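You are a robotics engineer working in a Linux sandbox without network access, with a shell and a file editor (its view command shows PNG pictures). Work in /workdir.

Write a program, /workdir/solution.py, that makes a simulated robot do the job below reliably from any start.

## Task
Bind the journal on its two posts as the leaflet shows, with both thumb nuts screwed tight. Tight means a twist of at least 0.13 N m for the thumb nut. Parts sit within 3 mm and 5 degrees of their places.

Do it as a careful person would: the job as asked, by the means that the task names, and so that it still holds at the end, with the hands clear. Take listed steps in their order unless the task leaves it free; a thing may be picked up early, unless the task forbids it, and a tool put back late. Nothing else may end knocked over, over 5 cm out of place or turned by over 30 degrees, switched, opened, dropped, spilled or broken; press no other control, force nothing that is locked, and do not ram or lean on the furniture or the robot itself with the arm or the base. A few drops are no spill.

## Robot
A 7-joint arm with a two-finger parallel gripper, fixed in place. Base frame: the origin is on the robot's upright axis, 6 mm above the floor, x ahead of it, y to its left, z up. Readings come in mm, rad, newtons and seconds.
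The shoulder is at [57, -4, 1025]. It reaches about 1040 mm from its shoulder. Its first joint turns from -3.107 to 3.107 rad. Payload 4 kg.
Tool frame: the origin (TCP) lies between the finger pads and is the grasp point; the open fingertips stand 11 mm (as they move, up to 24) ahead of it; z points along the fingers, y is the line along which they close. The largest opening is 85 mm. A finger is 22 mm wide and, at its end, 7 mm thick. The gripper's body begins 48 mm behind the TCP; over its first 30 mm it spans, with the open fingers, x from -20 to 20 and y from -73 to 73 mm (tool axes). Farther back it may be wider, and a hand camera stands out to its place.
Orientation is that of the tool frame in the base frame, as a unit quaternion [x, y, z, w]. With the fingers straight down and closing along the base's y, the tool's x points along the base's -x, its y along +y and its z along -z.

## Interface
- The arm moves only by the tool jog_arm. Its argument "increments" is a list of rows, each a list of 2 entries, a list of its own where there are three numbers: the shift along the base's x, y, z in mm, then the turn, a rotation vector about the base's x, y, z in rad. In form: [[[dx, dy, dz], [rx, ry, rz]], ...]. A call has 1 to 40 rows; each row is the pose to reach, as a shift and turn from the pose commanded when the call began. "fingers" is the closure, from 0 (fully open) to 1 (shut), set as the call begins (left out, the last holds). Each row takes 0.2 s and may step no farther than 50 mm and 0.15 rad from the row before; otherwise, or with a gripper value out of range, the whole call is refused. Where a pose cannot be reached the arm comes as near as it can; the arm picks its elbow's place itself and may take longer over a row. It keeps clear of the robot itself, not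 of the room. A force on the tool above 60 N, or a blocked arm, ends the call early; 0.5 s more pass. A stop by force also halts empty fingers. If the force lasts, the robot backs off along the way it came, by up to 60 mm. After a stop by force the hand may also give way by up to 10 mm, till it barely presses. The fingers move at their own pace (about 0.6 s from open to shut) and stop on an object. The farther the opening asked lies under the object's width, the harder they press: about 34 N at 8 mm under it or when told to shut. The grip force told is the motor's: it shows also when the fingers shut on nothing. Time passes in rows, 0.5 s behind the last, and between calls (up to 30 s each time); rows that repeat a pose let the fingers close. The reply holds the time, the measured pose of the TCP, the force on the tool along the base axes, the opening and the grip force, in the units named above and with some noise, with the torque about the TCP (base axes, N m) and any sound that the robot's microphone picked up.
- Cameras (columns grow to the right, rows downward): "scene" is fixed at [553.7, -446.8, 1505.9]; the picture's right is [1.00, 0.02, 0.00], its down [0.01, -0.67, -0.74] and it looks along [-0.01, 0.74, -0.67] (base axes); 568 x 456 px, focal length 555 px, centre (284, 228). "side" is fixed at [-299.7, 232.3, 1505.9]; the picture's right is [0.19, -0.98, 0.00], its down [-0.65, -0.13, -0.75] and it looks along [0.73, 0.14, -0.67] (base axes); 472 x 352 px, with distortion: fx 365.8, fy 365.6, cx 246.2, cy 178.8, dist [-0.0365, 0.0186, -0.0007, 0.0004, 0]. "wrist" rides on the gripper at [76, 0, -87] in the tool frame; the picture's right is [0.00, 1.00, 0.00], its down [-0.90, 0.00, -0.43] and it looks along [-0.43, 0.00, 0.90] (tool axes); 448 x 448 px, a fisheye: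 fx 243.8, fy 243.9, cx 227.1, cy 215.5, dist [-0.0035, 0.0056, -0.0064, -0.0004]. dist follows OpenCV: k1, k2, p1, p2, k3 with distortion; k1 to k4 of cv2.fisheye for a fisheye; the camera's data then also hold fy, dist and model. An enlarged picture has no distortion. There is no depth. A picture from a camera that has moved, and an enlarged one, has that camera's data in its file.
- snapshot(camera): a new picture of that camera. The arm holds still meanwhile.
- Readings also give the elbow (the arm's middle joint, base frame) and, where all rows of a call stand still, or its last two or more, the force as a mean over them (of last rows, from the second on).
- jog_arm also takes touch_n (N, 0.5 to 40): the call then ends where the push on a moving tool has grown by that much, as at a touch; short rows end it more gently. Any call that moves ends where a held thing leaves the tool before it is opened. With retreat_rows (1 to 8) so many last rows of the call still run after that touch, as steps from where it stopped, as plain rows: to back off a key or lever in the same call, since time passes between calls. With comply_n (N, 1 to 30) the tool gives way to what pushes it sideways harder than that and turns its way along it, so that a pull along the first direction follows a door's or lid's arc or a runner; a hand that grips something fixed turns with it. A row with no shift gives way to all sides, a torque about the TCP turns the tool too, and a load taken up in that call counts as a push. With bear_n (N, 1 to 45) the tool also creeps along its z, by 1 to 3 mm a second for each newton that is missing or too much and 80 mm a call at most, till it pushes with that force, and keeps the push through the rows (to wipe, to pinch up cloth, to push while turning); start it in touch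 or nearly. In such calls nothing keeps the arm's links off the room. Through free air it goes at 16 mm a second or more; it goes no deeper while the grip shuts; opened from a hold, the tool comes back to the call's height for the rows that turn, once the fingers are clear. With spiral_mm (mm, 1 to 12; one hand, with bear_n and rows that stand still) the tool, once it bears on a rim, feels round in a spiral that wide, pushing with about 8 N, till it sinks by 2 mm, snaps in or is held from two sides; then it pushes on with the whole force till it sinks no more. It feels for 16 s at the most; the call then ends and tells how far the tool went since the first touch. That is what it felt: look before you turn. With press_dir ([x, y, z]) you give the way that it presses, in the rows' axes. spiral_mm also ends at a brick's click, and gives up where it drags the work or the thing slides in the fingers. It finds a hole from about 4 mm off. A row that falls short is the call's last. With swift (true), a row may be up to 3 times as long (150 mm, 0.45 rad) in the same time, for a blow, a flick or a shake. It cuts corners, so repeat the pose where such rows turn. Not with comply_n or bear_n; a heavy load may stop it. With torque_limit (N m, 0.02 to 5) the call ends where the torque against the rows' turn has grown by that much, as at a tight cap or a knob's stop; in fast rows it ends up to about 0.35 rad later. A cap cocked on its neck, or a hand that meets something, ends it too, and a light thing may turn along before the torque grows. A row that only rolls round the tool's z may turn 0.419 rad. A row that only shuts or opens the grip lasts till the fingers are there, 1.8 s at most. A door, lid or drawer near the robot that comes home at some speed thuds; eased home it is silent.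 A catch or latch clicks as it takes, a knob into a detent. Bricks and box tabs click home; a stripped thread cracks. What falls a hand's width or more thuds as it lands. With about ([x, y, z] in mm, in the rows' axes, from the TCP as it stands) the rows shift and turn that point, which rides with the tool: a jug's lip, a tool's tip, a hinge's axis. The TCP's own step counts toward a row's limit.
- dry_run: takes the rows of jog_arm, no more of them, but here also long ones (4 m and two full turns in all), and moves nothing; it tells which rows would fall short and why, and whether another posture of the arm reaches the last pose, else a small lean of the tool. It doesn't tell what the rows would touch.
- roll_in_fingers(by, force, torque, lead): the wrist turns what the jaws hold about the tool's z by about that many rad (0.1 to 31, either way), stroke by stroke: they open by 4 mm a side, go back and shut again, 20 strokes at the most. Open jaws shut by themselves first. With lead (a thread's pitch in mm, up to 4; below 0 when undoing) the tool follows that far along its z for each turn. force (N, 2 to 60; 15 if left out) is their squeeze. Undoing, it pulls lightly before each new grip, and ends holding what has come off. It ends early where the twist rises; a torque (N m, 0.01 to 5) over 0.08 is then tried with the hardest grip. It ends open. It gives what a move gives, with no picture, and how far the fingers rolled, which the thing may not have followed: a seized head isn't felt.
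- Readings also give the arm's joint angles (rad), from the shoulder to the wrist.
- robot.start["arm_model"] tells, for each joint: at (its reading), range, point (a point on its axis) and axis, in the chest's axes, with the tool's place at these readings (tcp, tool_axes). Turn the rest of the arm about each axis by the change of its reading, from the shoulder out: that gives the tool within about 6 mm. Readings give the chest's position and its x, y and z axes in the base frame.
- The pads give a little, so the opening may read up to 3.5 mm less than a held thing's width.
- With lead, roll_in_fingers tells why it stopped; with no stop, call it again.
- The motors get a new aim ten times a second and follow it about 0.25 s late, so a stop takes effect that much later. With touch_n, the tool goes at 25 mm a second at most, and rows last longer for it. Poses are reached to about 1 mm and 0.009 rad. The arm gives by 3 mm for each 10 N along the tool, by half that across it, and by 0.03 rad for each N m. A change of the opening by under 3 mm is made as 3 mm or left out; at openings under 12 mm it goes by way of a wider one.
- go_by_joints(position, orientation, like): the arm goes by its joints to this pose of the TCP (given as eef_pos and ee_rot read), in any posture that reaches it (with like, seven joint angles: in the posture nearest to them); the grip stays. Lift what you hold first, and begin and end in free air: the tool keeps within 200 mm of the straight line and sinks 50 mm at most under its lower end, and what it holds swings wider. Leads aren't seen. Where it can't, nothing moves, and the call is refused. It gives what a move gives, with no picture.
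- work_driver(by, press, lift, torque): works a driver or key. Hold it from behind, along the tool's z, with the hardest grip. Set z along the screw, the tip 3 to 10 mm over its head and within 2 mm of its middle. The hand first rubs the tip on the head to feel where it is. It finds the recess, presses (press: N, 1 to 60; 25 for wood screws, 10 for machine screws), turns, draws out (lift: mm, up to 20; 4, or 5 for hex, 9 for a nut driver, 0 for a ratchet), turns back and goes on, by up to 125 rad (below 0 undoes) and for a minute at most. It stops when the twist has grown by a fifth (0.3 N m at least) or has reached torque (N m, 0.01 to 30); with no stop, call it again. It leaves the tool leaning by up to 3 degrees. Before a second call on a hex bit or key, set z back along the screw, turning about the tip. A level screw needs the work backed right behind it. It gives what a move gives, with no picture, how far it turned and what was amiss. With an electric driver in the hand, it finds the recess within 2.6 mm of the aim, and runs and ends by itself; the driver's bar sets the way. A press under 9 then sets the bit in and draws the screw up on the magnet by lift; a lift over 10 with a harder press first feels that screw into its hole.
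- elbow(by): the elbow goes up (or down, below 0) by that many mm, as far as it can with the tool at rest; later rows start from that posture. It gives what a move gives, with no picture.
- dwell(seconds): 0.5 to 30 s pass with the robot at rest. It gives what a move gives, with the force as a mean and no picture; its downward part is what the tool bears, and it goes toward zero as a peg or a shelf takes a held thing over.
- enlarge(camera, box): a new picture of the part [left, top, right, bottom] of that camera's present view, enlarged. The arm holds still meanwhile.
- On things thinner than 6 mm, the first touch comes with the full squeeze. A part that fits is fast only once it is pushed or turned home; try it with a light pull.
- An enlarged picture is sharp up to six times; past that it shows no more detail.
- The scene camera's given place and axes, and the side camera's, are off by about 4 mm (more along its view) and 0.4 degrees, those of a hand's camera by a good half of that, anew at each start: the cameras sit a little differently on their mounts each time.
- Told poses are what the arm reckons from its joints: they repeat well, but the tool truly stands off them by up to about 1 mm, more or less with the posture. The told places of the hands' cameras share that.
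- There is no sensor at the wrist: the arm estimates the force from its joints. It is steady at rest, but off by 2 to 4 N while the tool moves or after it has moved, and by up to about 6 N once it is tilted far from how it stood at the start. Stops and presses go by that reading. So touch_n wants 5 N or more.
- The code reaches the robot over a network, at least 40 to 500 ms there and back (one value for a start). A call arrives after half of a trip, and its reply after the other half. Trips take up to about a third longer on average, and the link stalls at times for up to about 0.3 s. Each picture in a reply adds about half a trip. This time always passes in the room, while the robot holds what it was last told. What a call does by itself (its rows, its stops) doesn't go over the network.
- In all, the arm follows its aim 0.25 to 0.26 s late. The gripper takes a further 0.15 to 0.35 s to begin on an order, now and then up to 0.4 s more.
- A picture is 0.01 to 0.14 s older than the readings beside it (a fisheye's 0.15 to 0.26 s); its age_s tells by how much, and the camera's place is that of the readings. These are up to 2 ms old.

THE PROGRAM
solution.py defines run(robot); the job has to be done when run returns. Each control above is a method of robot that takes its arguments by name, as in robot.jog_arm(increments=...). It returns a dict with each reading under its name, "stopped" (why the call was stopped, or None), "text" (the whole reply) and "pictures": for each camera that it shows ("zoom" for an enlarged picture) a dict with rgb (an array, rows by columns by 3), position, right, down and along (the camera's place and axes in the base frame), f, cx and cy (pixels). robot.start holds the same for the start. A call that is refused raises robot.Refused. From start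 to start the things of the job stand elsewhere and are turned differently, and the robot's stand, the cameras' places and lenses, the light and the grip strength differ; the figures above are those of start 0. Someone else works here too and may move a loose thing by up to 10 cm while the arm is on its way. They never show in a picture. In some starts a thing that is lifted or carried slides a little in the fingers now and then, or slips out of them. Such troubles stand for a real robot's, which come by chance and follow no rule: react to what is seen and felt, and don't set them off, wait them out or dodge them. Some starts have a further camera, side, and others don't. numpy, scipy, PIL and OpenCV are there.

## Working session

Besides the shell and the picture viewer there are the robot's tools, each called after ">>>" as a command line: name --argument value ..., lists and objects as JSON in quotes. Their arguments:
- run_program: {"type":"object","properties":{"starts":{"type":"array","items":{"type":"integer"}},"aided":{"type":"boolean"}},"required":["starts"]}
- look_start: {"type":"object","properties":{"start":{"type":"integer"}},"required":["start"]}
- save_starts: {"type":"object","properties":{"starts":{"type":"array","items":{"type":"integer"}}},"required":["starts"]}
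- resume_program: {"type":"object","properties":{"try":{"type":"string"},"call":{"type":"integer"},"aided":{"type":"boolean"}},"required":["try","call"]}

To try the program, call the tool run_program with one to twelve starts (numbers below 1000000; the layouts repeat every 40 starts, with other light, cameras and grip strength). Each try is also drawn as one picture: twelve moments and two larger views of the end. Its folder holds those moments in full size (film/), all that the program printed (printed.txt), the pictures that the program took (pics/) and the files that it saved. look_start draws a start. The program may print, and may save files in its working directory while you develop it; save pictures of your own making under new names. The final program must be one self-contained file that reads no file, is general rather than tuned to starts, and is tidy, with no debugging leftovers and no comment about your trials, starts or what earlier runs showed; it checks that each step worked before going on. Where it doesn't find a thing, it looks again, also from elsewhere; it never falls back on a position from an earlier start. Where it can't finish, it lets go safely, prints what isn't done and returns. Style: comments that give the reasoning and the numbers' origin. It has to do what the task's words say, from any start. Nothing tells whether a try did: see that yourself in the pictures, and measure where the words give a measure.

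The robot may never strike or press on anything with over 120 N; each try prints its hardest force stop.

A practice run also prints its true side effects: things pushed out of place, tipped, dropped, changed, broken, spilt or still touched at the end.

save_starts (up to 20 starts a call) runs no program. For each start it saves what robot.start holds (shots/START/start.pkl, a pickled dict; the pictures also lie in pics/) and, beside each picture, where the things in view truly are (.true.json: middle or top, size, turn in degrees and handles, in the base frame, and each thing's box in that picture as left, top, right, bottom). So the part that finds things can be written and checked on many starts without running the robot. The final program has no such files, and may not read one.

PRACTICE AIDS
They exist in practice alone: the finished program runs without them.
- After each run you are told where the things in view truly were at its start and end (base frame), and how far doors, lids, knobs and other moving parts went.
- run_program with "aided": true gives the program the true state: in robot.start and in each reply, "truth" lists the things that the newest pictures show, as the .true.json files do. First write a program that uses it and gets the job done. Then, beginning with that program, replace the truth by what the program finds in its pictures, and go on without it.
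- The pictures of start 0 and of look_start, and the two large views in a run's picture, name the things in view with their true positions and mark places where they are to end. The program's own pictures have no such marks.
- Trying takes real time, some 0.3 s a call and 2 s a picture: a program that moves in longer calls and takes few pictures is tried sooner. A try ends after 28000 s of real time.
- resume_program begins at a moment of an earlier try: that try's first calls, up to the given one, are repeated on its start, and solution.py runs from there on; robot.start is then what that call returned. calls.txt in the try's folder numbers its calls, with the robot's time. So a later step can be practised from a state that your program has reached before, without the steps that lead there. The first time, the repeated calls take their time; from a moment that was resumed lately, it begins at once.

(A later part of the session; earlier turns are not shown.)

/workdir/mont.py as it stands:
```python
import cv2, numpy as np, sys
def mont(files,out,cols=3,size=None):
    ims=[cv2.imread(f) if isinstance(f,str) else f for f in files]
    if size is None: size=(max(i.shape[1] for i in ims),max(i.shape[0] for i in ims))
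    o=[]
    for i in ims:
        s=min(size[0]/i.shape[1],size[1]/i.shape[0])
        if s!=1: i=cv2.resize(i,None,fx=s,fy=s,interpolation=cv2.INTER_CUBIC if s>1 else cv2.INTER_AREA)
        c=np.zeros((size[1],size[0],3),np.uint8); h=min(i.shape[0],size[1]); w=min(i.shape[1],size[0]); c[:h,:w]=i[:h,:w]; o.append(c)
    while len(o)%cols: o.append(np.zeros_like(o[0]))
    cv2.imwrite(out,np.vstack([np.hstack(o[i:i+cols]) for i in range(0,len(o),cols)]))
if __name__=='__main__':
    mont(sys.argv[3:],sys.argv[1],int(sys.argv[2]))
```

View /tmp/m1.png

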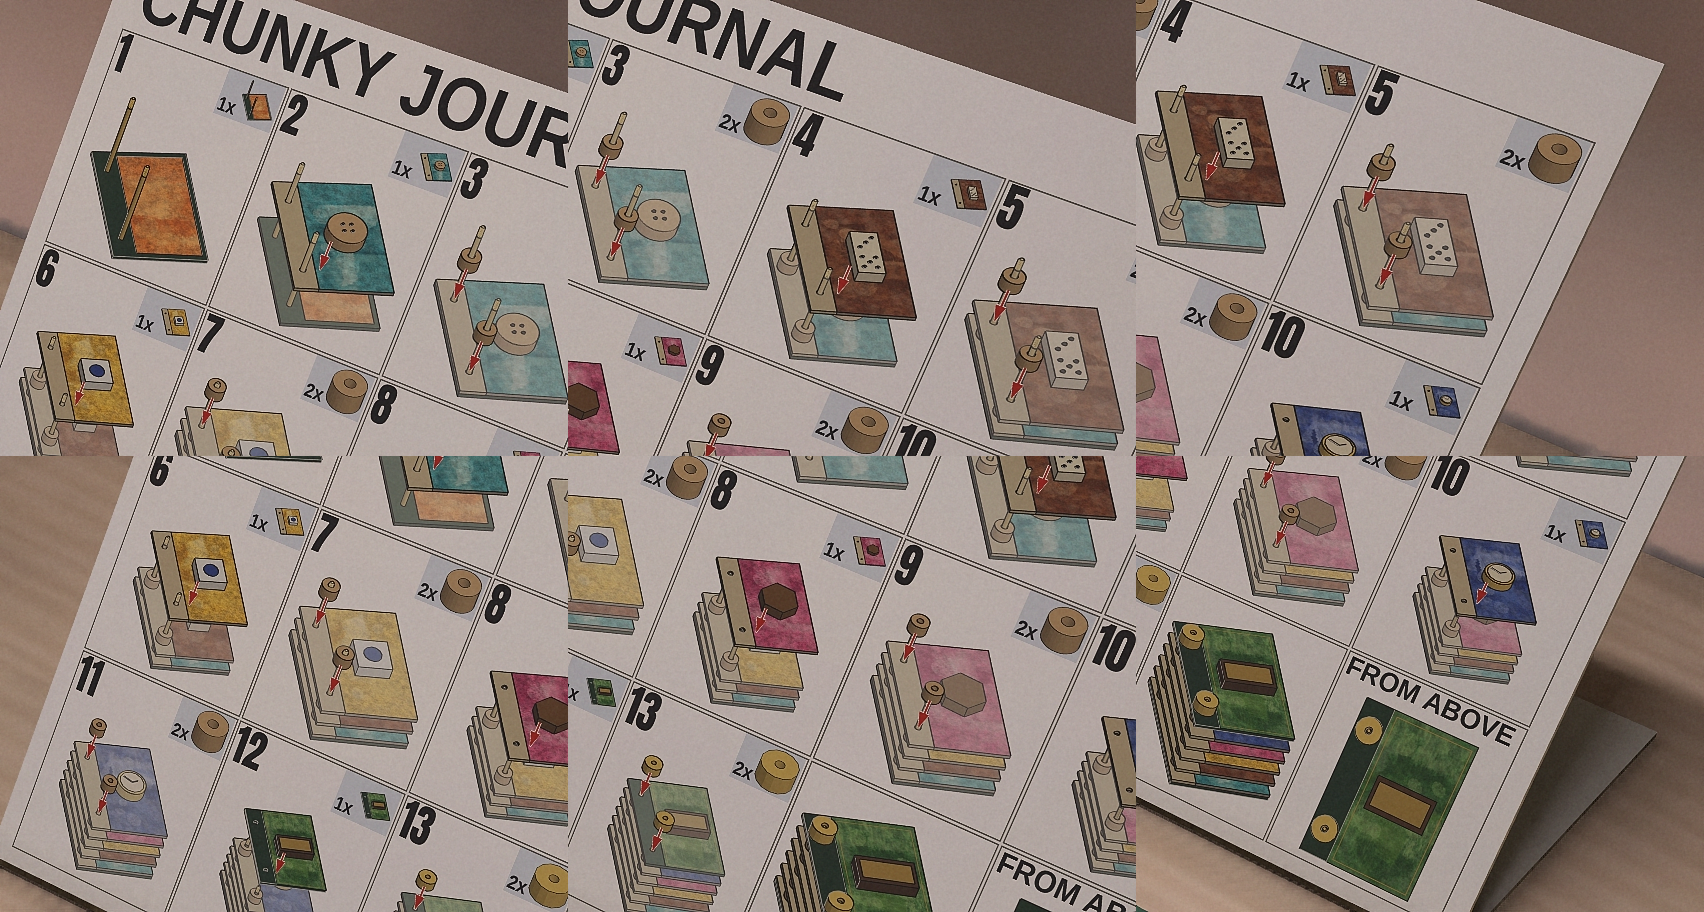

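View /tmp/m2.png

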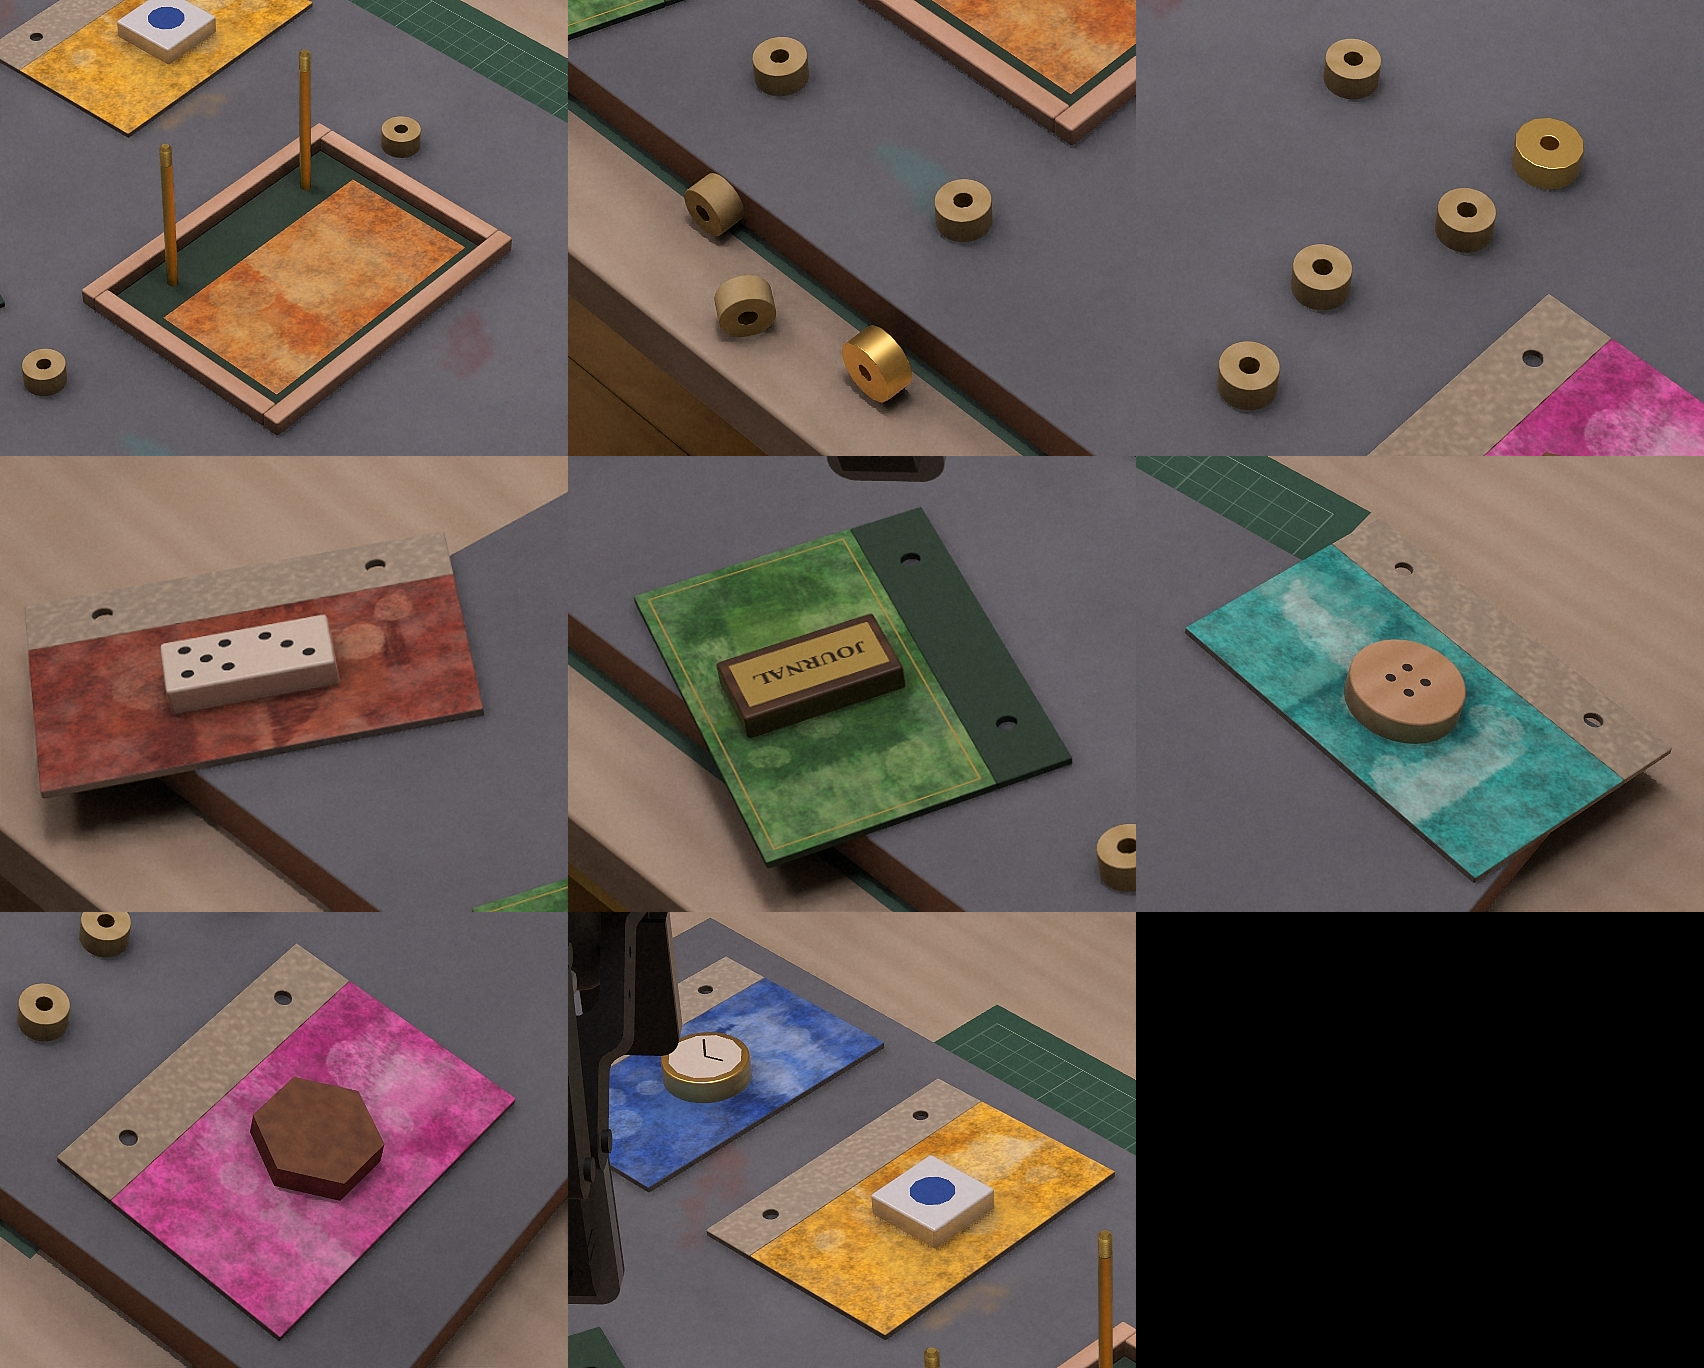

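```bash
cd /workdir && cat > solution.py <<'E'
import numpy as np, cv2, time, os
from scipy.spatial.transform import Rotation as Rot
def run(robot):
    print(os.getcwd(), os.listdir('.'))
    st=dict(robot.start)
    def go(p,R=None,fingers=None,**kw):
        nonlocal st
        p0=np.array(st['eef_pos']);R0=Rot.from_quat(st['ee_rot'])
        d=np.array(p)-p0; rv=(R*R0.inv()).as_rotvec() if R is not None else np.zeros(3)
        n=int(max(1,np.ceil(np.linalg.norm(d)/35),np.ceil(np.linalg.norm(rv)/.12)))
        rows=[[list(d*k/n),list(rv*k/n)] for k in range(1,n+1)]; rows+=[rows[-1]]*2
        if fingers is not None: kw['fingers']=fingers
        t=time.time()
        st=robot.jog_arm(increments=rows,**kw)
        print('wall',round(time.time()-t,2),n,list(st.get('pictures',{})));print(st['text'])
    def down(yaw): return Rot.from_euler('z',yaw,degrees=True)*Rot.from_quat([0,1,0,0])
    def zoom(box):
        t=time.time()
        r=robot.enlarge(camera='wrist',box=box); z=r['pictures']['zoom']
        print('wall',round(time.time()-t,2),r['text'],{k:v for k,v in z.items() if k!='rgb'},z['rgb'].shape)
    go([500,345,900],down(0))
    t=time.time(); r=robot.snapshot(camera='wrist'); print(time.time()-t,r['text'],list(r))
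    zoom([112,50,336,274]); zoom([190,100,265,175]); zoom([0,0,448,448]); zoom([20,200,120,300])
    go([500,345,900],down(45),fingers=0.8)
    r=robot.snapshot(camera='wrist')
    zoom([170,240,290,360])
    go([500,345,900],down(135),fingers=1)
    r=robot.snapshot(camera='wrist')
    zoom([170,240,290,360])
    print(robot.dry_run(increments=[[[300,300,-100],[0,0,0]],[[900,300,-100],[0,0,0]]]))
    print(robot.dwell(seconds=1))
E
```

```text
(no output)
```

>>> run_program --starts '[0]'

```text
start 0: the program ran to its end; ended at 13 s after 14 calls; force stops 0; side effects: none; picture: runs/004_start0/film.png
truly, at the start (base frame, mm): teal journal page middle [853.0, 231.0, 759.0], turned -144.0 degrees; spacer bead middle [419.0, 275.0, 757.0], turned 178.0 degrees; spacer bead middle [417.0, 185.0, 743.0], turned -164.0 degrees; brown journal page middle [157.0, 499.0, 759.0], turned -70.0 degrees; spacer bead middle [483.0, 214.0, 757.0], turned -166.0 degrees; spacer bead middle [654.0, 256.0, 757.0], turned 48.0 degrees; yellow journal page middle [443.0, 510.0, 759.0], turned -39.0 degrees; spacer bead middle [616.0, 131.0, 757.0], turned -8.0 degrees; spacer bead middle [640.0, 169.0, 757.0], turned 19.0 degrees; pink journal page middle [698.0, 87.0, 759.0], turned -44.0 degrees; spacer bead middle [565.0, 429.0, 757.0], turned -34.0 degrees; spacer bead middle [402.0, 226.0, 743.0], turned -41.0 degrees; blue journal page middle [345.0, 595.0, 759.0], turned -40.0 degrees; spacer bead middle [686.0, 193.0, 757.0], turned 94.0 degrees; spacer bead middle [670.0, 352.0, 757.0], turned 139.0 degrees; front cover middle [324.0, 352.0, 758.0], turned -151.0 degrees
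truly, at the end (base frame, mm): teal journal page middle [853.0, 231.0, 759.0], turned -144.0 degrees; spacer bead middle [419.0, 275.0, 757.0], turned 178.0 degrees; spacer bead middle [417.0, 185.0, 743.0], turned -164.0 degrees; brown journal page middle [157.0, 499.0, 759.0], turned -70.0 degrees; spacer bead middle [483.0, 214.0, 757.0], turned -166.0 degrees; spacer bead middle [654.0, 256.0, 757.0], turned 48.0 degrees; yellow journal page middle [443.0, 510.0, 759.0], turned -39.0 degrees; spacer bead middle [616.0, 131.0, 757.0], turned -8.0 degrees; spacer bead middle [640.0, 169.0, 757.0], turned 19.0 degrees; pink journal page middle [698.0, 87.0, 759.0], turned -44.0 degrees; spacer bead middle [565.0, 429.0, 757.0], turned -34.0 degrees; spacer bead middle [402.0, 226.0, 743.0], turned -41.0 degrees; blue journal page middle [345.0, 595.0, 759.0], turned -40.0 degrees; spacer bead middle [686.0, 193.0, 757.0], turned 94.0 degrees; spacer bead middle [670.0, 352.0, 757.0], turned 139.0 degrees; front cover middle [324.0, 352.0, 758.0], turned -151.0 degrees
s: [[1.0, 0.0, 0.0], [0.0, 1.0, 0.0], [0.0, 0.0, 1.0]]
wall 0.65 3.11 times; it has an f, cx and cy of its own {'position': array([446.1, 291.5, 987.9]), 'right': array([-0.7031,  0.7111,  0.0035]), 'down': array([0.642 , 0.6328, 0.4328]), 'along': array([ 0.3056,  0.3066, -0.9015]), 'f': 757.6, 'cx': 212.8, 'cy': -76.6, 'age_s': 0.199} (448, 448, 3)
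wall 1.85 14 []
time_s: 10.7
eef_pos: [500.5, 343.3, 899.1]
ee_rot: [-0.642, 0.767, 0.0, -0.002]
contact_force: [-0.3, -2.0, -1.3]
moment: [0.26, 0.09, -0.02]
opening: 0.0
gripper_force: 26.4
joint angles: [0.199, 1.501, -2.046, 1.274, 1.644, 2.047, 3.063]
elbow: [473.9, 69.2, 1060.0]
out of reach, approached as far as the arm can: row 6 (row 6: joint 6, 7 at its end (1 is at the shoulder); short by 2.0 mm and 0.07 rad)
joints allow a turn about the tool's z of: [6.109, 0.0]
chest position: [0.0, 0.1, 1024.8]
chest axes: [[1.0, 0.0, 0.0], [0.0, 1.0, 0.0], [0.0, 0.0, 1.0]]
wall 0.71 3.11 times; it has an f, cx and cy of its own {'position': array([487.1, 269.3, 987. ]), 'right': array([-0.9842,  0.177 ,  0.0014]), 'down': array([0.1606, 0.8896, 0.4276]), 'along': array([ 0.0745,  0.4211, -0.904 ]), 'f': 757.6, 'cx': 212.8, 'cy': -76.6, 'age_s': 0.203} (448, 448, 3)
{'stopped': None, 'text': 'would fall short: row 1, 2 (row 1: joint 6, 7 at its end (1 is at the shoulder); short by 435.0 mm and 0.0 rad; no clear posture reaches the last pose from here)', 'would fall short': 'row 1, 2 (row 1: joint 6, 7 at its end (1 is at the shoulder); short by 435.0 mm and 0.0 rad; no clear posture reaches the last pose from here)', 'pictures': {}}
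{'stopped': None, 'text': 'time_s: 13.4\neef_pos: [500.5, 343.4, 899.2]\nee_rot: [-0.642, 0.767, 0.0, -0.002]\ncontact_force: [-0.3, -2.2, -1.2]\nmean force: [-0.37, -2.31, -1.2]\nmoment: [0.27, 0.07, -0.02]\nopening: 0.0\ngripper_force: 26.7\njoint angles: [0.199, 1.501, -2.046, 1.274, 1.644, 2.047, 3.061]\nelbow: [473.9, 69.2, 1060.0]\nchest position: [0.0, 0.1, 1024.8]\nchest axes: [[1.0, 0.0, 0.0], [0.0, 1.0, 0.0], [0.0, 0.0, 1.0]]', 'time_s': 13.4, 'eef_pos': [500.5, 343.4, 899.2], 'ee_rot': [-0.642, 0.767, 0.0, -0.002], 'contact_force': [-0.3, -2.2, -1.2], 'mean force': [-0.37, -2.31, -1.2], 'moment': [0.27, 0.07, -0.02], 'opening': 0.0, 'gripper_force': 26.7, 'joint angles': [0.199, 1.501, -2.046, 1.274, 1.644, 2.047, 3.061], 'elbow': [473.9, 69.2, 1060.0], 'chest position': [0.0, 0.1, 1024.8], 'chest axes': [[1.0, 0.0, 0.0], [0.0, 1.0, 0.0], [0.0, 0.0, 1.0]], 'pictures': {}}
```

```bash
cd /workdir && grep -v chest runs/004_start0/printed.txt | head -42 | cut -c1-400; cat runs/004_start0/calls.txt | cut -c1-200; ls runs/004_start0/pics; P=runs/004_start0/pics; python3 mont.py /tmp/m1.png 3 $(ls $P/*.png | grep -v 000_)
```

```text
/workdir/runs/004_start0 ['.link', 'solution.py', 'printed.txt', 'pics']
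wall 1.47 9 []
time_s: 2.9
eef_pos: [500.3, 345.2, 899.7]
ee_rot: [0.0, 1.0, 0.0, 0.0]
contact_force: [-1.7, -2.7, 0.2]
mean force: [-1.54, -2.5, -0.12]
moment: [0.4, -0.22, -0.02]
opening: 85.2
gripper_force: 0.1
joint angles: [0.22, 0.909, -0.949, 1.276, 0.728, 1.307, 1.983]
elbow: [383.0, 64.0, 1286.9]
joints allow a turn about the tool's z of: [6.109, -1.222]
0.9019069671630859 taken ['stopped', 'text', 'taken', 'pictures']
wall 0.72 1.53 times; it has an f, cx and cy of its own {'position': array([424.4, 345.2, 987.1]), 'right': array([2.1e-03, 1.0e+00, 5.0e-04]), 'down': array([ 0.9026, -0.0021,  0.4306]), 'along': array([ 4.306e-01, -5.000e-04, -9.026e-01]), 'f': 371.9, 'cx': 231.3, 'cy': 340.7, 'age_s': 0.215} (448, 448, 3)
wall 0.6 5.26 times; it has an f, cx and cy of its own {'position': array([424.4, 345.3, 987.1]), 'right': array([2.1e-03, 1.0e+00, 6.0e-04]), 'down': array([ 0.9026, -0.0021,  0.4306]), 'along': array([ 4.306e-01, -5.000e-04, -9.026e-01]), 'f': 1281.6, 'cx': 221.4, 'cy': 662.8, 'age_s': 0.207} (448, 448, 3)
wall 0.65 0.43 times; it has an f, cx and cy of its own {'position': array([424.4, 345.3, 987.1]), 'right': array([2.1e-03, 1.0e+00, 5.0e-04]), 'down': array([ 0.9026, -0.0021,  0.4305]), 'along': array([ 4.305e-01, -5.000e-04, -9.026e-01]), 'f': 104.4, 'cx': 223.8, 'cy': 223.8, 'age_s': 0.209} (448, 448, 3)
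wall 0.66 2.46 times; it has an f, cx and cy of its own {'position': array([424.4, 345.3, 987. ]), 'right': array([2.1e-03, 1.0e+00, 5.0e-04]), 'down': array([ 0.9027, -0.0021,  0.4304]), 'along': array([ 4.304e-01, -5.000e-04, -9.027e-01]), 'f': 600.7, 'cx': 730.6, 'cy': 100.6, 'age_s': 0.201} (448, 448, 3)
wall 1.49 7 []
time_s: 7.3
eef_pos: [500.0, 345.1, 900.4]
ee_rot: [-0.381, 0.925, 0.002, 0.001]
contact_force: [-1.7, -1.0, -1.0]
mean force: [-1.63, -1.18, -0.96]
moment: [0.03, -0.13, -0.16]
opening: 17.2
gripper_force: 0.1
joint angles: [0.169, 0.979, -1.115, 1.278, 0.86, 1.379, 2.688]
elbow: [403.1, 50.0, 1264.0]
joints allow a turn about the tool's z of: [6.283, -0.524]
wall 0.65 3.11 times; it has an f, cx and cy of its own {'position': array([446.1, 291.5, 987.9]), 'right': array([-0.7031,  0.7111,  0.0035]), 'down': array([0.642 , 0.6328, 0.4328]), 'along': array([ 0.3056,  0.3066, -0.9015]), 'f': 757.6, 'cx': 212.8, 'cy': -76.6, 'age_s': 0.199} (448, 448, 3)
wall 1.85 14 []
time_s: 10.7
eef_pos: [500.5, 343.3, 899.1]
ee_rot: [-0.642, 0.767, 0.0, -0.002]
contact_force: [-0.3, -2.0, -1.3]
moment: [0.26, 0.09, -0.02]
opening: 0.0
gripper_force: 26.4
joint angles: [0.199, 1.501, -2.046, 1.274, 1.644, 2.047, 3.063]
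elbow: [473.9, 69.2, 1060.0]
out of reach, approached as far as the arm can: row 6 (row 6: joint 6, 7 at its end (1 is at the shoulder); short by 2.0 mm and 0.07 rad)
1 2.9 s jog_arm
2 3.1 s snapshot
3 3.5 s enlarge
4 3.9 s enlarge
5 4.2 s enlarge
6 4.6 s enlarge
7 7.3 s jog_arm
8 7.5 s snapshot
9 7.9 s enlarge
10 10.7 s jog_arm
11 10.9 s snapshot
12 11.3 s enlarge
13 11.6 s dry_run
14 13.4 s dwell
000_scene.json
000_scene.png
000_side.json
000_side.png
000_wrist.json
000_wrist.png
002_wrist.json
002_wrist.png
003_zoom.json
003_zoom.png
004_zoom.json
004_zoom.png
005_zoom.json
005_zoom.png
006_zoom.json
006_zoom.png
009_wrist.json
009_wrist.png
010_zoom.json
010_zoom.png
012_wrist.json
012_wrist.png
013_zoom.json
013_zoom.png
```

View /tmp/m1.png

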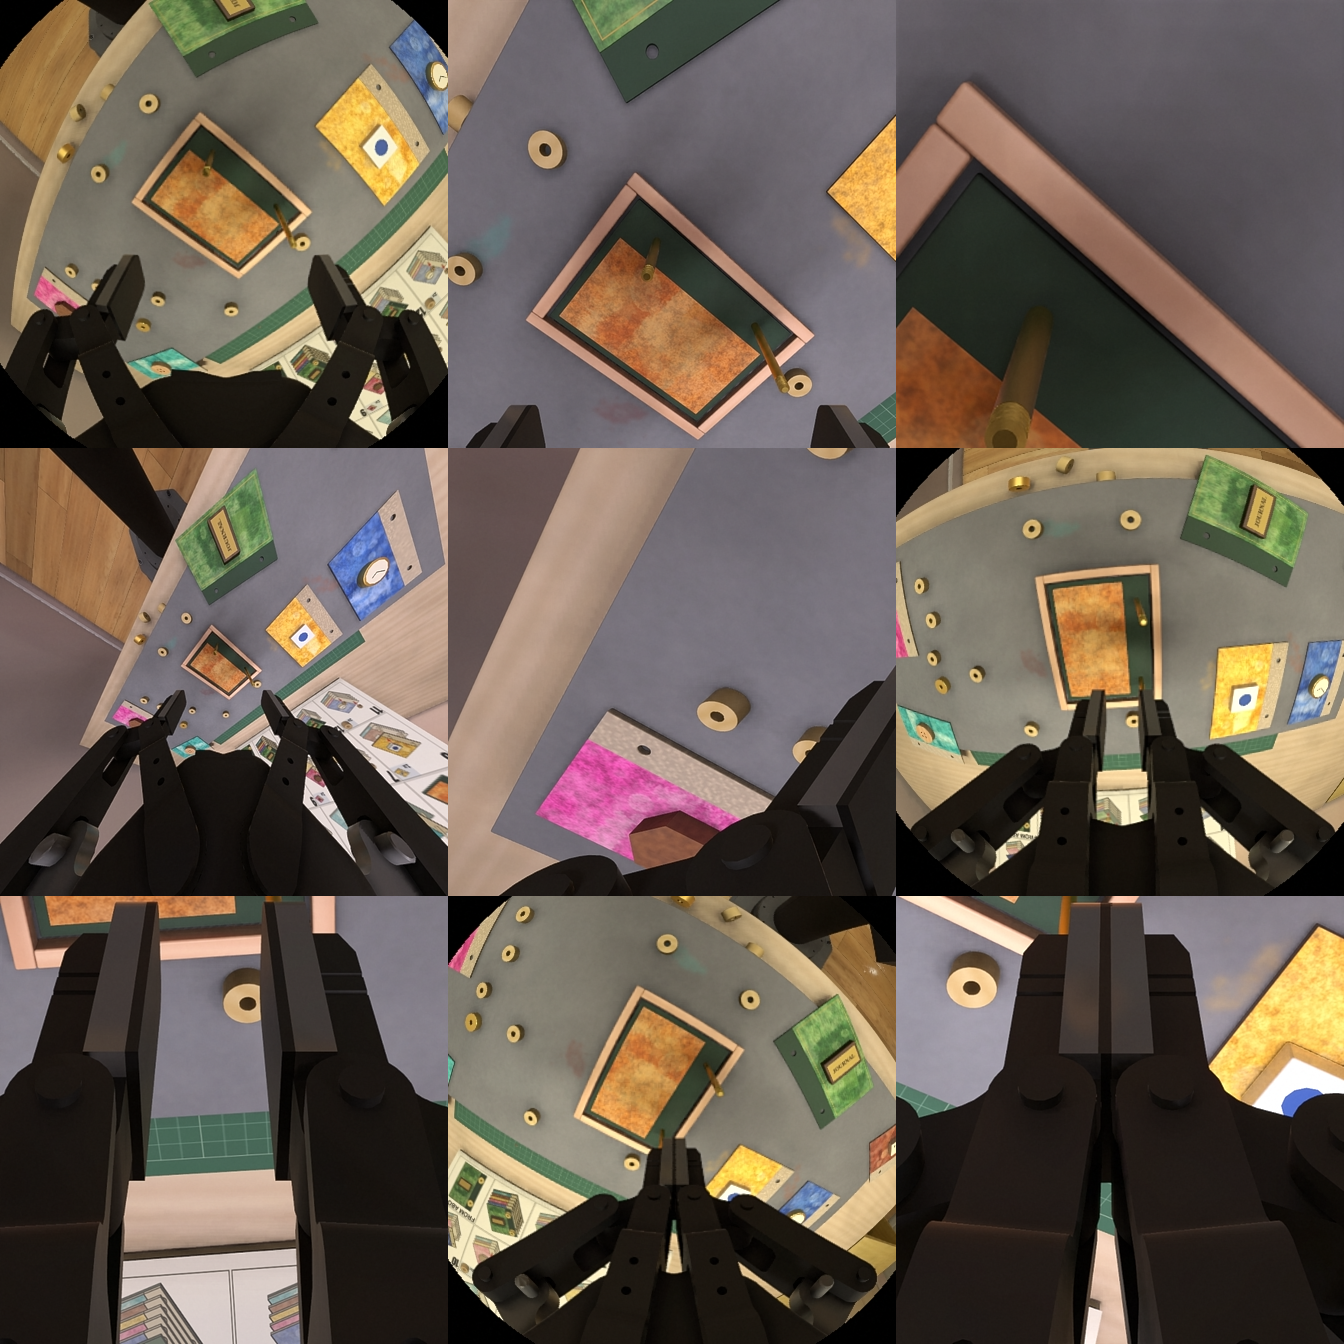

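```bash
cd /workdir && cat > /tmp/a.py <<'E'
import pickle, json, numpy as np
for s in range(20):
    seen={}
    for c in ['scene','wrist','side']:
        try: t=json.load(open(f'shots/{s}/pics/000_{c}.true.json'))
        except: continue
        for x in t['things']: seen[(x['name'],tuple(x['centre']))]=x
    d=pickle.load(open(f'shots/{s}/start.pkl','rb'))
    zb=max(x['foot_top_z'][0] for x in seen.values())
    P=np.array([x['centre'] for x in seen.values()])
    print(s,'zb',zb,'tcp',d['eef_pos'],d['ee_rot'],list(d['pictures']),'rmax',int(np.hypot(P[:,0]-60,P[:,1]).max()),'rmin',int(np.hypot(P[:,0]-60,P[:,1]).min()),'f',d['pictures']['wrist']['f'],d['pictures']['scene']['f'], d['pictures']['scene']['position'])
    print('     ',[(x['name'][:6],x['tilt'],int(x['foot_top_z'][0]-zb)) for x in seen.values() if x['tilt'] or x['foot_top_z'][0]!=zb])
E
python3 /tmp/a.py; python3 mont.py /tmp/m1.png 3 shots/1[2-9]/pics/000_scene.png shots/12/pics/000_wrist.png
```

```text
0 zb 752.0 tcp [419.3, 117.6, 1084.2] [0.0, 1.0, 0.0, 0.0] ['scene', 'wrist', 'side'] rmax 825 rmin 402 f 243.8 555.0 [ 553.7 -446.8 1505.9]
      [('spacer', 90, -20), ('spacer', 90, -18)]
1 zb 750.0 tcp [314.2, 336.2, 1039.4] [0.0, 1.0, 0.001, 0.0] ['scene', 'wrist', 'side'] rmax 756 rmin 439 f 243.8 511.3 [ 349.3 -285.5 1526.9]
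      [('teal j', 14, -18), ('spacer', 0, -18)]
2 zb 756.0 tcp [309.3, 377.1, 1014.1] [0.0, 1.0, 0.0, 0.0] ['scene', 'wrist', 'side'] rmax 702 rmin 349 f 243.8 512.8 [-399.9  456.  1459.4]
      []
3 zb 750.0 tcp [460.7, 288.7, 1029.3] [0.0, 1.0, 0.0, 0.001] ['scene', 'wrist', 'side'] rmax 760 rmin 379 f 243.8 496.7 [-415.5  511.  1446.5]
      [('teal j', 17, -18), ('spacer', 0, -18), ('pink j', 13, -18)]
4 zb 752.0 tcp [312.0, 370.1, 999.4] [0.001, 1.0, 0.0, 0.001] ['scene', 'wrist', 'side'] rmax 741 rmin 421 f 243.8 536.0 [ 331.6 -369.3 1487.1]
      [('spacer', 0, -18), ('spacer', 0, -18), ('pink j', 14, -18)]
5 zb 756.0 tcp [379.6, 287.7, 1097.7] [0.0, 1.0, 0.0, 0.0] ['scene', 'wrist', 'side'] rmax 698 rmin 398 f 243.8 597.7 [ 417.  -290.4 1627. ]
      []
6 zb 750.0 tcp [180.9, 422.5, 1015.9] [0.0, 1.0, 0.0, 0.0] ['scene', 'wrist', 'side'] rmax 708 rmin 348 f 243.8 559.0 [-556.4  350.5 1387.5]
      [('brown ', 13, -18), ('spacer', 0, -18)]
7 zb 752.0 tcp [213.8, 407.0, 1019.4] [-0.001, 1.0, 0.0, 0.0] ['scene', 'wrist', 'side'] rmax 754 rmin 398 f 243.8 513.0 [ 336.3  838.4 1580.5]
      [('pink j', 11, -18)]
8 zb 753.0 tcp [453.3, 75.3, 1061.3] [0.001, 1.0, 0.0, 0.0] ['scene', 'wrist', 'side'] rmax 627 rmin 229 f 243.8 578.4 [  35.7  887.4 1122.1]
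      [('spacer', 180, -18), ('spacer', 0, -18)]
9 zb 753.0 tcp [543.4, 3.8, 1005.9] [0.0, 1.0, 0.0, 0.0] ['scene', 'wrist', 'side'] rmax 788 rmin 342 f 243.8 601.3 [ 128.7 -560.5 1671.9]
      [('teal j', 13, -18), ('spacer', 180, -18), ('spacer', 0, -18), ('spacer', 90, -21)]
10 zb 761.0 tcp [297.9, 350.6, 1081.0] [0.0, 1.0, 0.001, 0.0] ['scene', 'wrist', 'side'] rmax 801 rmin 438 f 243.8 626.4 [-384.   352.  1172.2]
      [('spacer', 0, -18), ('spacer', 0, -18)]
11 zb 750.0 tcp [369.2, 275.0, 1090.8] [0.0, 1.0, 0.001, 0.001] ['scene', 'wrist', 'side'] rmax 734 rmin 341 f 243.8 566.0 [ 567.9 -306.  1670.8]
      [('spacer', 90, -22), ('spacer', 0, -18), ('spacer', 90, -21)]
12 zb 749.0 tcp [200.5, 453.4, 987.2] [0.0, 1.0, 0.0, 0.0] ['scene', 'wrist', 'side'] rmax 794 rmin 459 f 243.8 537.9 [ 438.4 -185.7 1725.7]
      [('teal j', 11, -18), ('brown ', 12, -18), ('pink j', 18, -18), ('spacer', 0, -18)]
13 zb 752.0 tcp [478.2, -37.6, 998.4] [0.0, 1.0, 0.0, 0.001] ['scene', 'wrist', 'side'] rmax 715 rmin 325 f 243.8 607.7 [-627.4  436.  1207.3]
      [('teal j', 11, -18), ('spacer', 90, -21), ('pink j', 11, -18)]
14 zb 758.0 tcp [400.8, -307.8, 1011.5] [0.0, 1.0, 0.0, 0.0] ['scene', 'wrist', 'side'] rmax 658 rmin 314 f 243.8 527.7 [ 738.9 -267.3 1792.9]
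      []
15 zb 753.0 tcp [398.7, 228.5, 1088.0] [0.0, 1.0, -0.001, 0.0] ['scene', 'wrist', 'side'] rmax 712 rmin 341 f 243.8 577.5 [ 534.  -269.3 1696.8]
      [('spacer', 0, -18), ('spacer', 0, -18)]
16 zb 754.0 tcp [504.2, 151.4, 1008.6] [0.0, 1.0, 0.0, 0.0] ['scene', 'wrist', 'side'] rmax 702 rmin 320 f 243.8 536.2 [-348.   498.5 1455. ]
      [('teal j', 18, -18)]
17 zb 754.0 tcp [428.8, 166.2, 1049.2] [0.0, 1.0, 0.0, 0.0] ['scene', 'wrist', 'side'] rmax 628 rmin 292 f 243.8 577.6 [  14.6  182.  1806.4]
      [('spacer', 0, -18), ('spacer', 0, -18)]
18 zb 753.0 tcp [206.8, 410.4, 1006.6] [-0.001, 1.0, 0.0, 0.0] ['scene', 'wrist', 'side'] rmax 735 rmin 312 f 243.8 562.8 [ 155.4 1109.4 1443.5]
      [('spacer', 180, -18), ('spacer', 0, -18)]
19 zb 759.0 tcp [398.2, -138.5, 1095.9] [-0.001, 1.0, 0.001, 0.0] ['scene', 'wrist', 'side'] rmax 635 rmin 221 f 243.8 618.5 [-181.8  825.5 1107.3]
      [('brown ', 13, -18), ('spacer', 0, -18), ('spacer', 0, -18)]
```

View /tmp/m1.png

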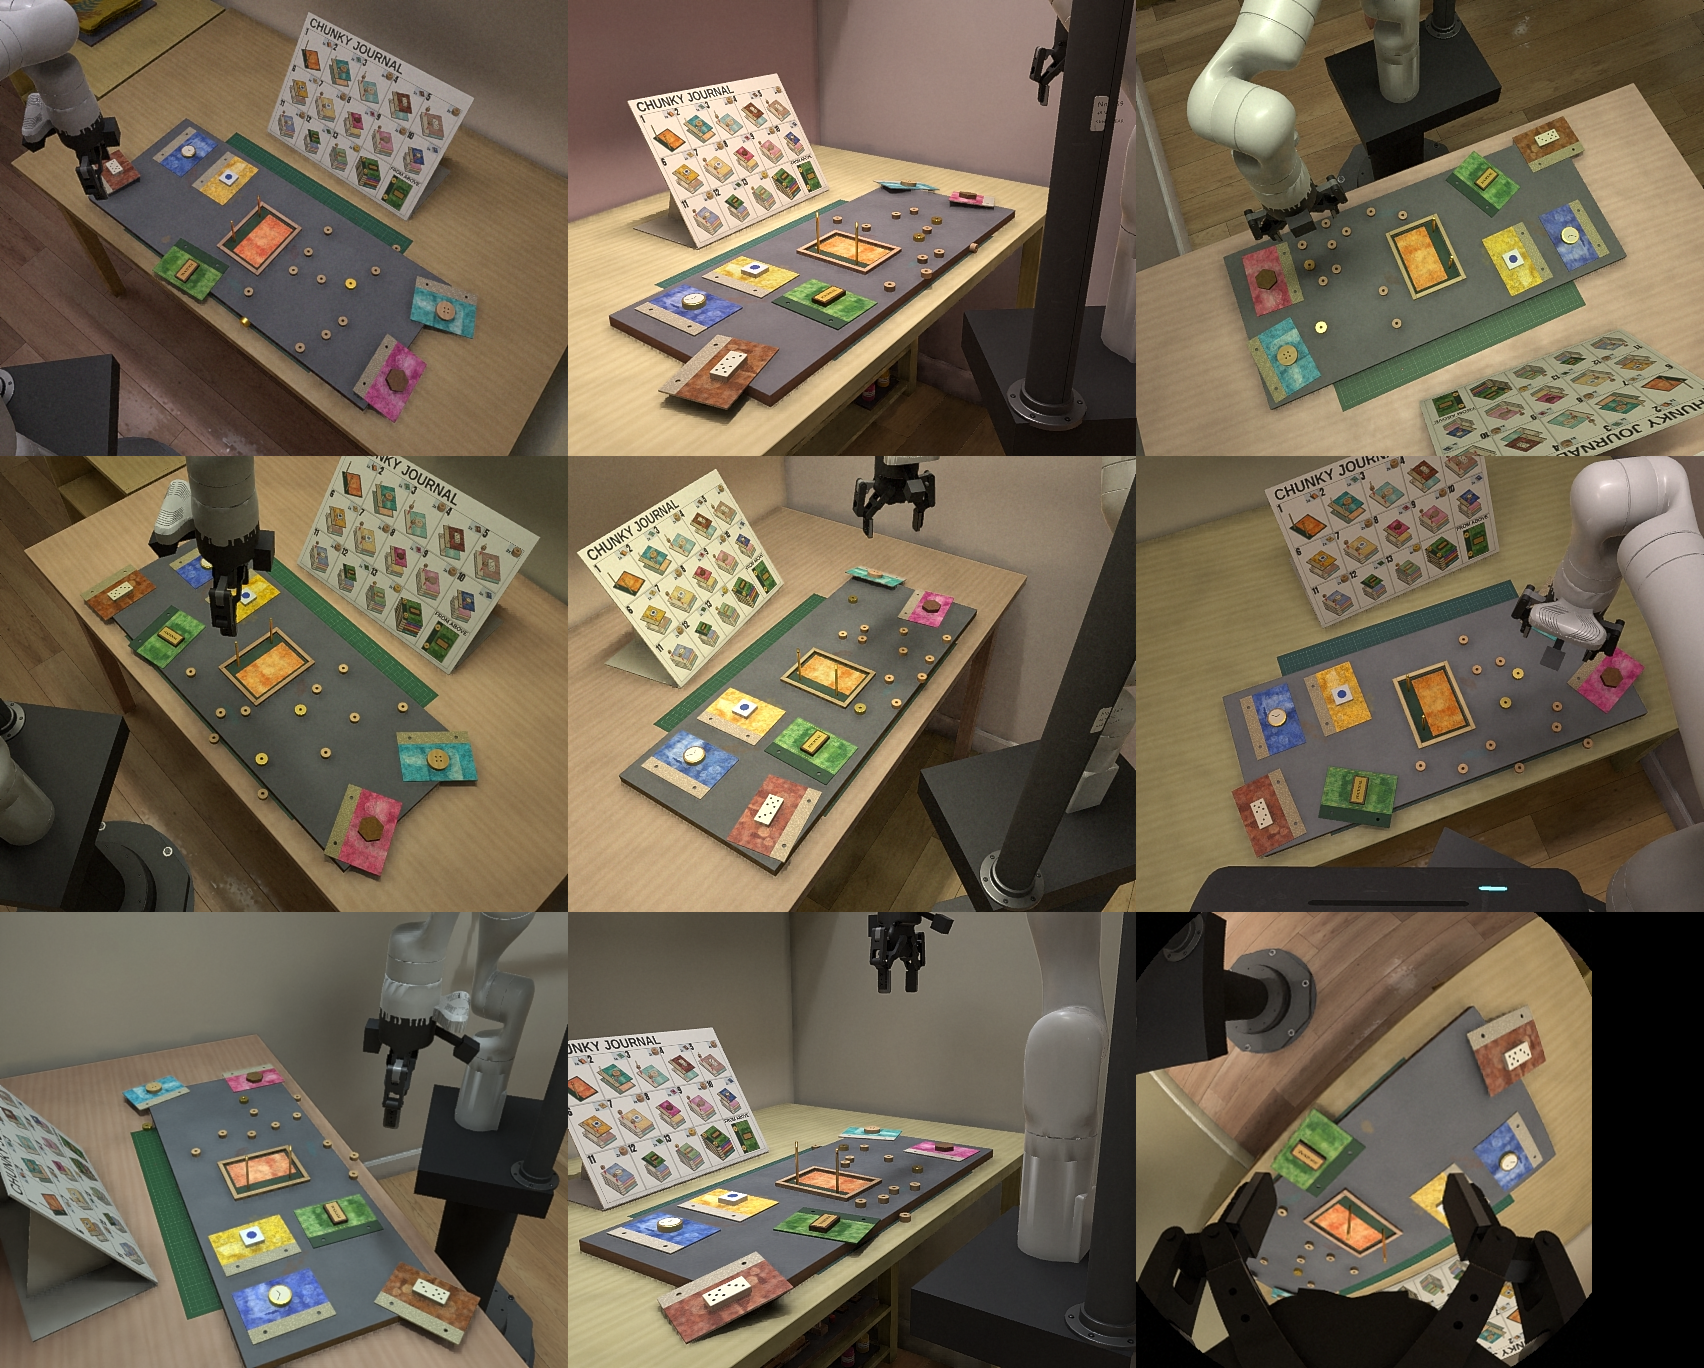

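```bash
cd /workdir && cat > /tmp/a.py <<'E'
import pickle, json, numpy as np, cv2
from scipy.spatial.transform import Rotation as Rot
np.set_printoptions(precision=4,suppress=True,linewidth=200)
cr=[]
for s in range(20):
    d=pickle.load(open(f'shots/{s}/start.pkl','rb'))
    w=d['pictures']['wrist']; m=d['arm_model']
    R=np.array(m['tool_axes']).T; p=np.array(m['tcp'])+d['chest position']
    C=np.array([w['right'],w['down'],w['along']]).T
    print(s,np.round(R.T@(w['position']-p),1),(R.T@C).T.ravel()[[0,2,3,5]],w['cx'],w['cy'],w['fy'],np.round(p-d['eef_pos'],1),d['joint angles'],d['chest position'])
    cr.append(cv2.resize(w['rgb'][240:330,70:380,::-1],None,fx=1.5,fy=1.5))
import mont; mont.mont(cr[:12],'/tmp/m1.png',3)
E
PYTHONPATH=. python3 /tmp/a.py
```

```text
Traceback (most recent call last):
  File "/tmp/a.py", line 1, in <module>
    import pickle, json, numpy as np, cv2
ModuleNotFoundError: No module named 'cv2'
```

```bash
cd /workdir && echo $PYTHONPATH; PYTHONPATH=$PYTHONPATH:. python3 /tmp/a.py; python3 -c "import cv2,scipy,numpy;print(cv2.__version__,scipy.__version__,numpy.__version__, hasattr(cv2,'SIFT_create'))"; python3 -c "import matplotlib" ; free -g
```

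```text
0 [ 75.7   0.1 -87.3] [-0.0015  0.     -0.9027 -0.4302] 227.1 215.5 243.9 [0.1 0.4 0.1] [-0.59, 0.435, -1.351, 1.532, 0.424, 1.513, 2.375] [0.0, 0.1, 1024.8]
1 [ 75.7   0.1 -87.4] [ 0.0019 -0.0006 -0.903  -0.4296] 227.1 215.5 243.9 [-0.3 -0.1 -0.2] [0.899, 0.283, -0.028, 1.546, 0.007, 1.312, 2.213] [-0.2, 0.0, 1024.7]
2 [ 76.6   0.  -86.8] [ 0.0006 -0.0009 -0.902  -0.4316] 227.1 215.5 243.9 [-0.2  0.  -0. ] [0.953, 0.37, -0.044, 1.503, 0.017, 1.269, 2.142] [0.0, 0.0, 1024.8]
3 [ 75.7   0.2 -87.6] [-0.     -0.0002 -0.903  -0.4296] 227.1 215.5 243.9 [ 0.  -0.1 -0.1] [0.487, 0.469, -0.22, 1.312, 0.101, 1.37, 2.438] [-0.0, 0.1, 1024.7]
4 [ 75.8   0.1 -87.1] [-0.0003 -0.0005 -0.9026 -0.4306] 227.1 215.5 243.9 [ 0.  -0.1 -0.1] [0.937, 0.372, -0.047, 1.55, 0.019, 1.218, 2.152] [-0.0, 0.1, 1024.8]
5 [ 76.    0.2 -87.2] [ 0.     -0.0001 -0.9031 -0.4296] 227.1 215.5 243.9 [-0.1 -0.3  0.2] [0.742, 0.279, 0.017, 1.361, -0.005, 1.501, 2.417] [-0.0, -0.1, 1025.0]
6 [ 75.6  -0.  -87.3] [-0.0013 -0.0007 -0.9027 -0.4304] 227.1 215.5 243.9 [-0.3  0.1 -0.1] [1.264, 0.342, -0.037, 1.541, 0.012, 1.26, 1.84] [-0.0, 0.0, 1024.8]
7 [ 75.7  -0.1 -87.6] [ 0.0008  0.0017 -0.9025 -0.4307] 227.1 215.5 243.9 [-0.1  0.3 -0.2] [1.164, 0.33, -0.058, 1.546, 0.019, 1.265, 1.916] [-0.1, 0.1, 1024.6]
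8 [ 75.7   0.  -87.3] [-0.0001 -0.0003 -0.9026 -0.4306] 227.1 215.5 243.9 [ 0.2  0.3 -0.3] [-0.579, 0.424, -1.136, 1.529, 0.386, 1.435, 2.566] [0.1, 0.1, 1024.7]
9 [ 75.8  -0.  -87.5] [ 0.0005 -0.001  -0.9027 -0.4303] 227.1 215.5 243.9 [0.2 0.1 0. ] [-0.515, 0.607, -0.915, 1.388, 0.478, 1.375, 2.738] [-0.0, -0.0, 1024.7]
10 [ 75.8   0.  -87.1] [-0.0004 -0.0002 -0.9026 -0.4305] 227.1 215.5 243.9 [0.  0.1 0.3] [0.972, 0.269, 0.002, 1.429, -0.002, 1.442, 2.171] [0.1, 0.0, 1025.0]
11 [ 75.8   0.5 -87.2] [-0.0001 -0.0012 -0.9023 -0.4311] 227.1 215.5 243.9 [-0.1 -0.2  0.1] [0.597, 0.248, -0.168, 1.431, 0.042, 1.464, 2.377] [-0.0, -0.1, 1024.9]
12 [ 75.7   0.1 -87.4] [ 0.0005 -0.0003 -0.9024 -0.4307] 227.1 215.5 243.9 [-0.1 -0.2 -0. ] [1.265, 0.442, -0.003, 1.484, 0.002, 1.218, 1.873] [-0.1, -0.1, 1024.8]
13 [ 75.6   0.  -87.3] [-0.0011 -0.0012 -0.9029 -0.4299] 227.1 215.5 243.9 [ 0.1 -0.1 -0.3] [0.789, 0.679, 1.513, 1.676, -0.684, 1.454, -2.339] [0.1, -0.1, 1024.7]
14 [ 75.6   0.3 -87.4] [ 0.0009 -0.     -0.9021 -0.4317] 227.1 215.5 243.9 [-0.2 -0.1  0.1] [-0.635, 0.386, 0.15, 1.491, -0.059, 1.271, -2.349] [-0.1, -0.0, 1024.8]
15 [ 75.7   0.4 -87.5] [-0.0006 -0.0006 -0.9026 -0.4306] 227.1 215.5 243.9 [-0.1 -0.1 -0.1] [0.253, 0.264, -0.456, 1.445, 0.117, 1.461, 2.435] [-0.0, -0.1, 1024.7]
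16 [ 75.7  -0.2 -87.3] [ 0.0008  0.0025 -0.9025 -0.4307] 227.1 215.5 243.9 [0.1 0.1 0.1] [-0.171, 0.539, -0.82, 1.435, 0.396, 1.337, 2.473] [0.0, 0.1, 1024.9]
17 [ 75.7  -0.2 -87.3] [-0.0003 -0.0002 -0.9022 -0.4312] 227.1 215.5 243.9 [0.  0.2 0. ] [-0.035, 0.295, -0.611, 1.557, 0.173, 1.344, 2.548] [-0.0, 0.1, 1024.8]
18 [ 75.6   0.1 -87.4] [ 0.0017 -0.0007 -0.9024 -0.4309] 227.1 215.5 243.9 [-0.1  0.  -0. ] [1.201, 0.34, -0.031, 1.573, 0.012, 1.229, 1.908] [-0.2, 0.0, 1024.8]
19 [ 75.8   0.3 -87.3] [-0.0007 -0.0008 -0.9021 -0.4317] 227.1 215.5 243.9 [-0.3  0.3 -0. ] [0.093, 0.127, 0.565, 1.578, -0.07, 1.457, -2.663] [-0.1, 0.1, 1024.8]
4.12.0 1.16.1 2.3.5 True
               total        used        free      shared  buff/cache   available
Mem:               3           0           3           0           0           3
Swap:              0           0           0Traceback (most recent call last):
  File "<string>", line 1, in <module>
    import matplotlib
ModuleNotFoundError: No module named 'matplotlib'
```

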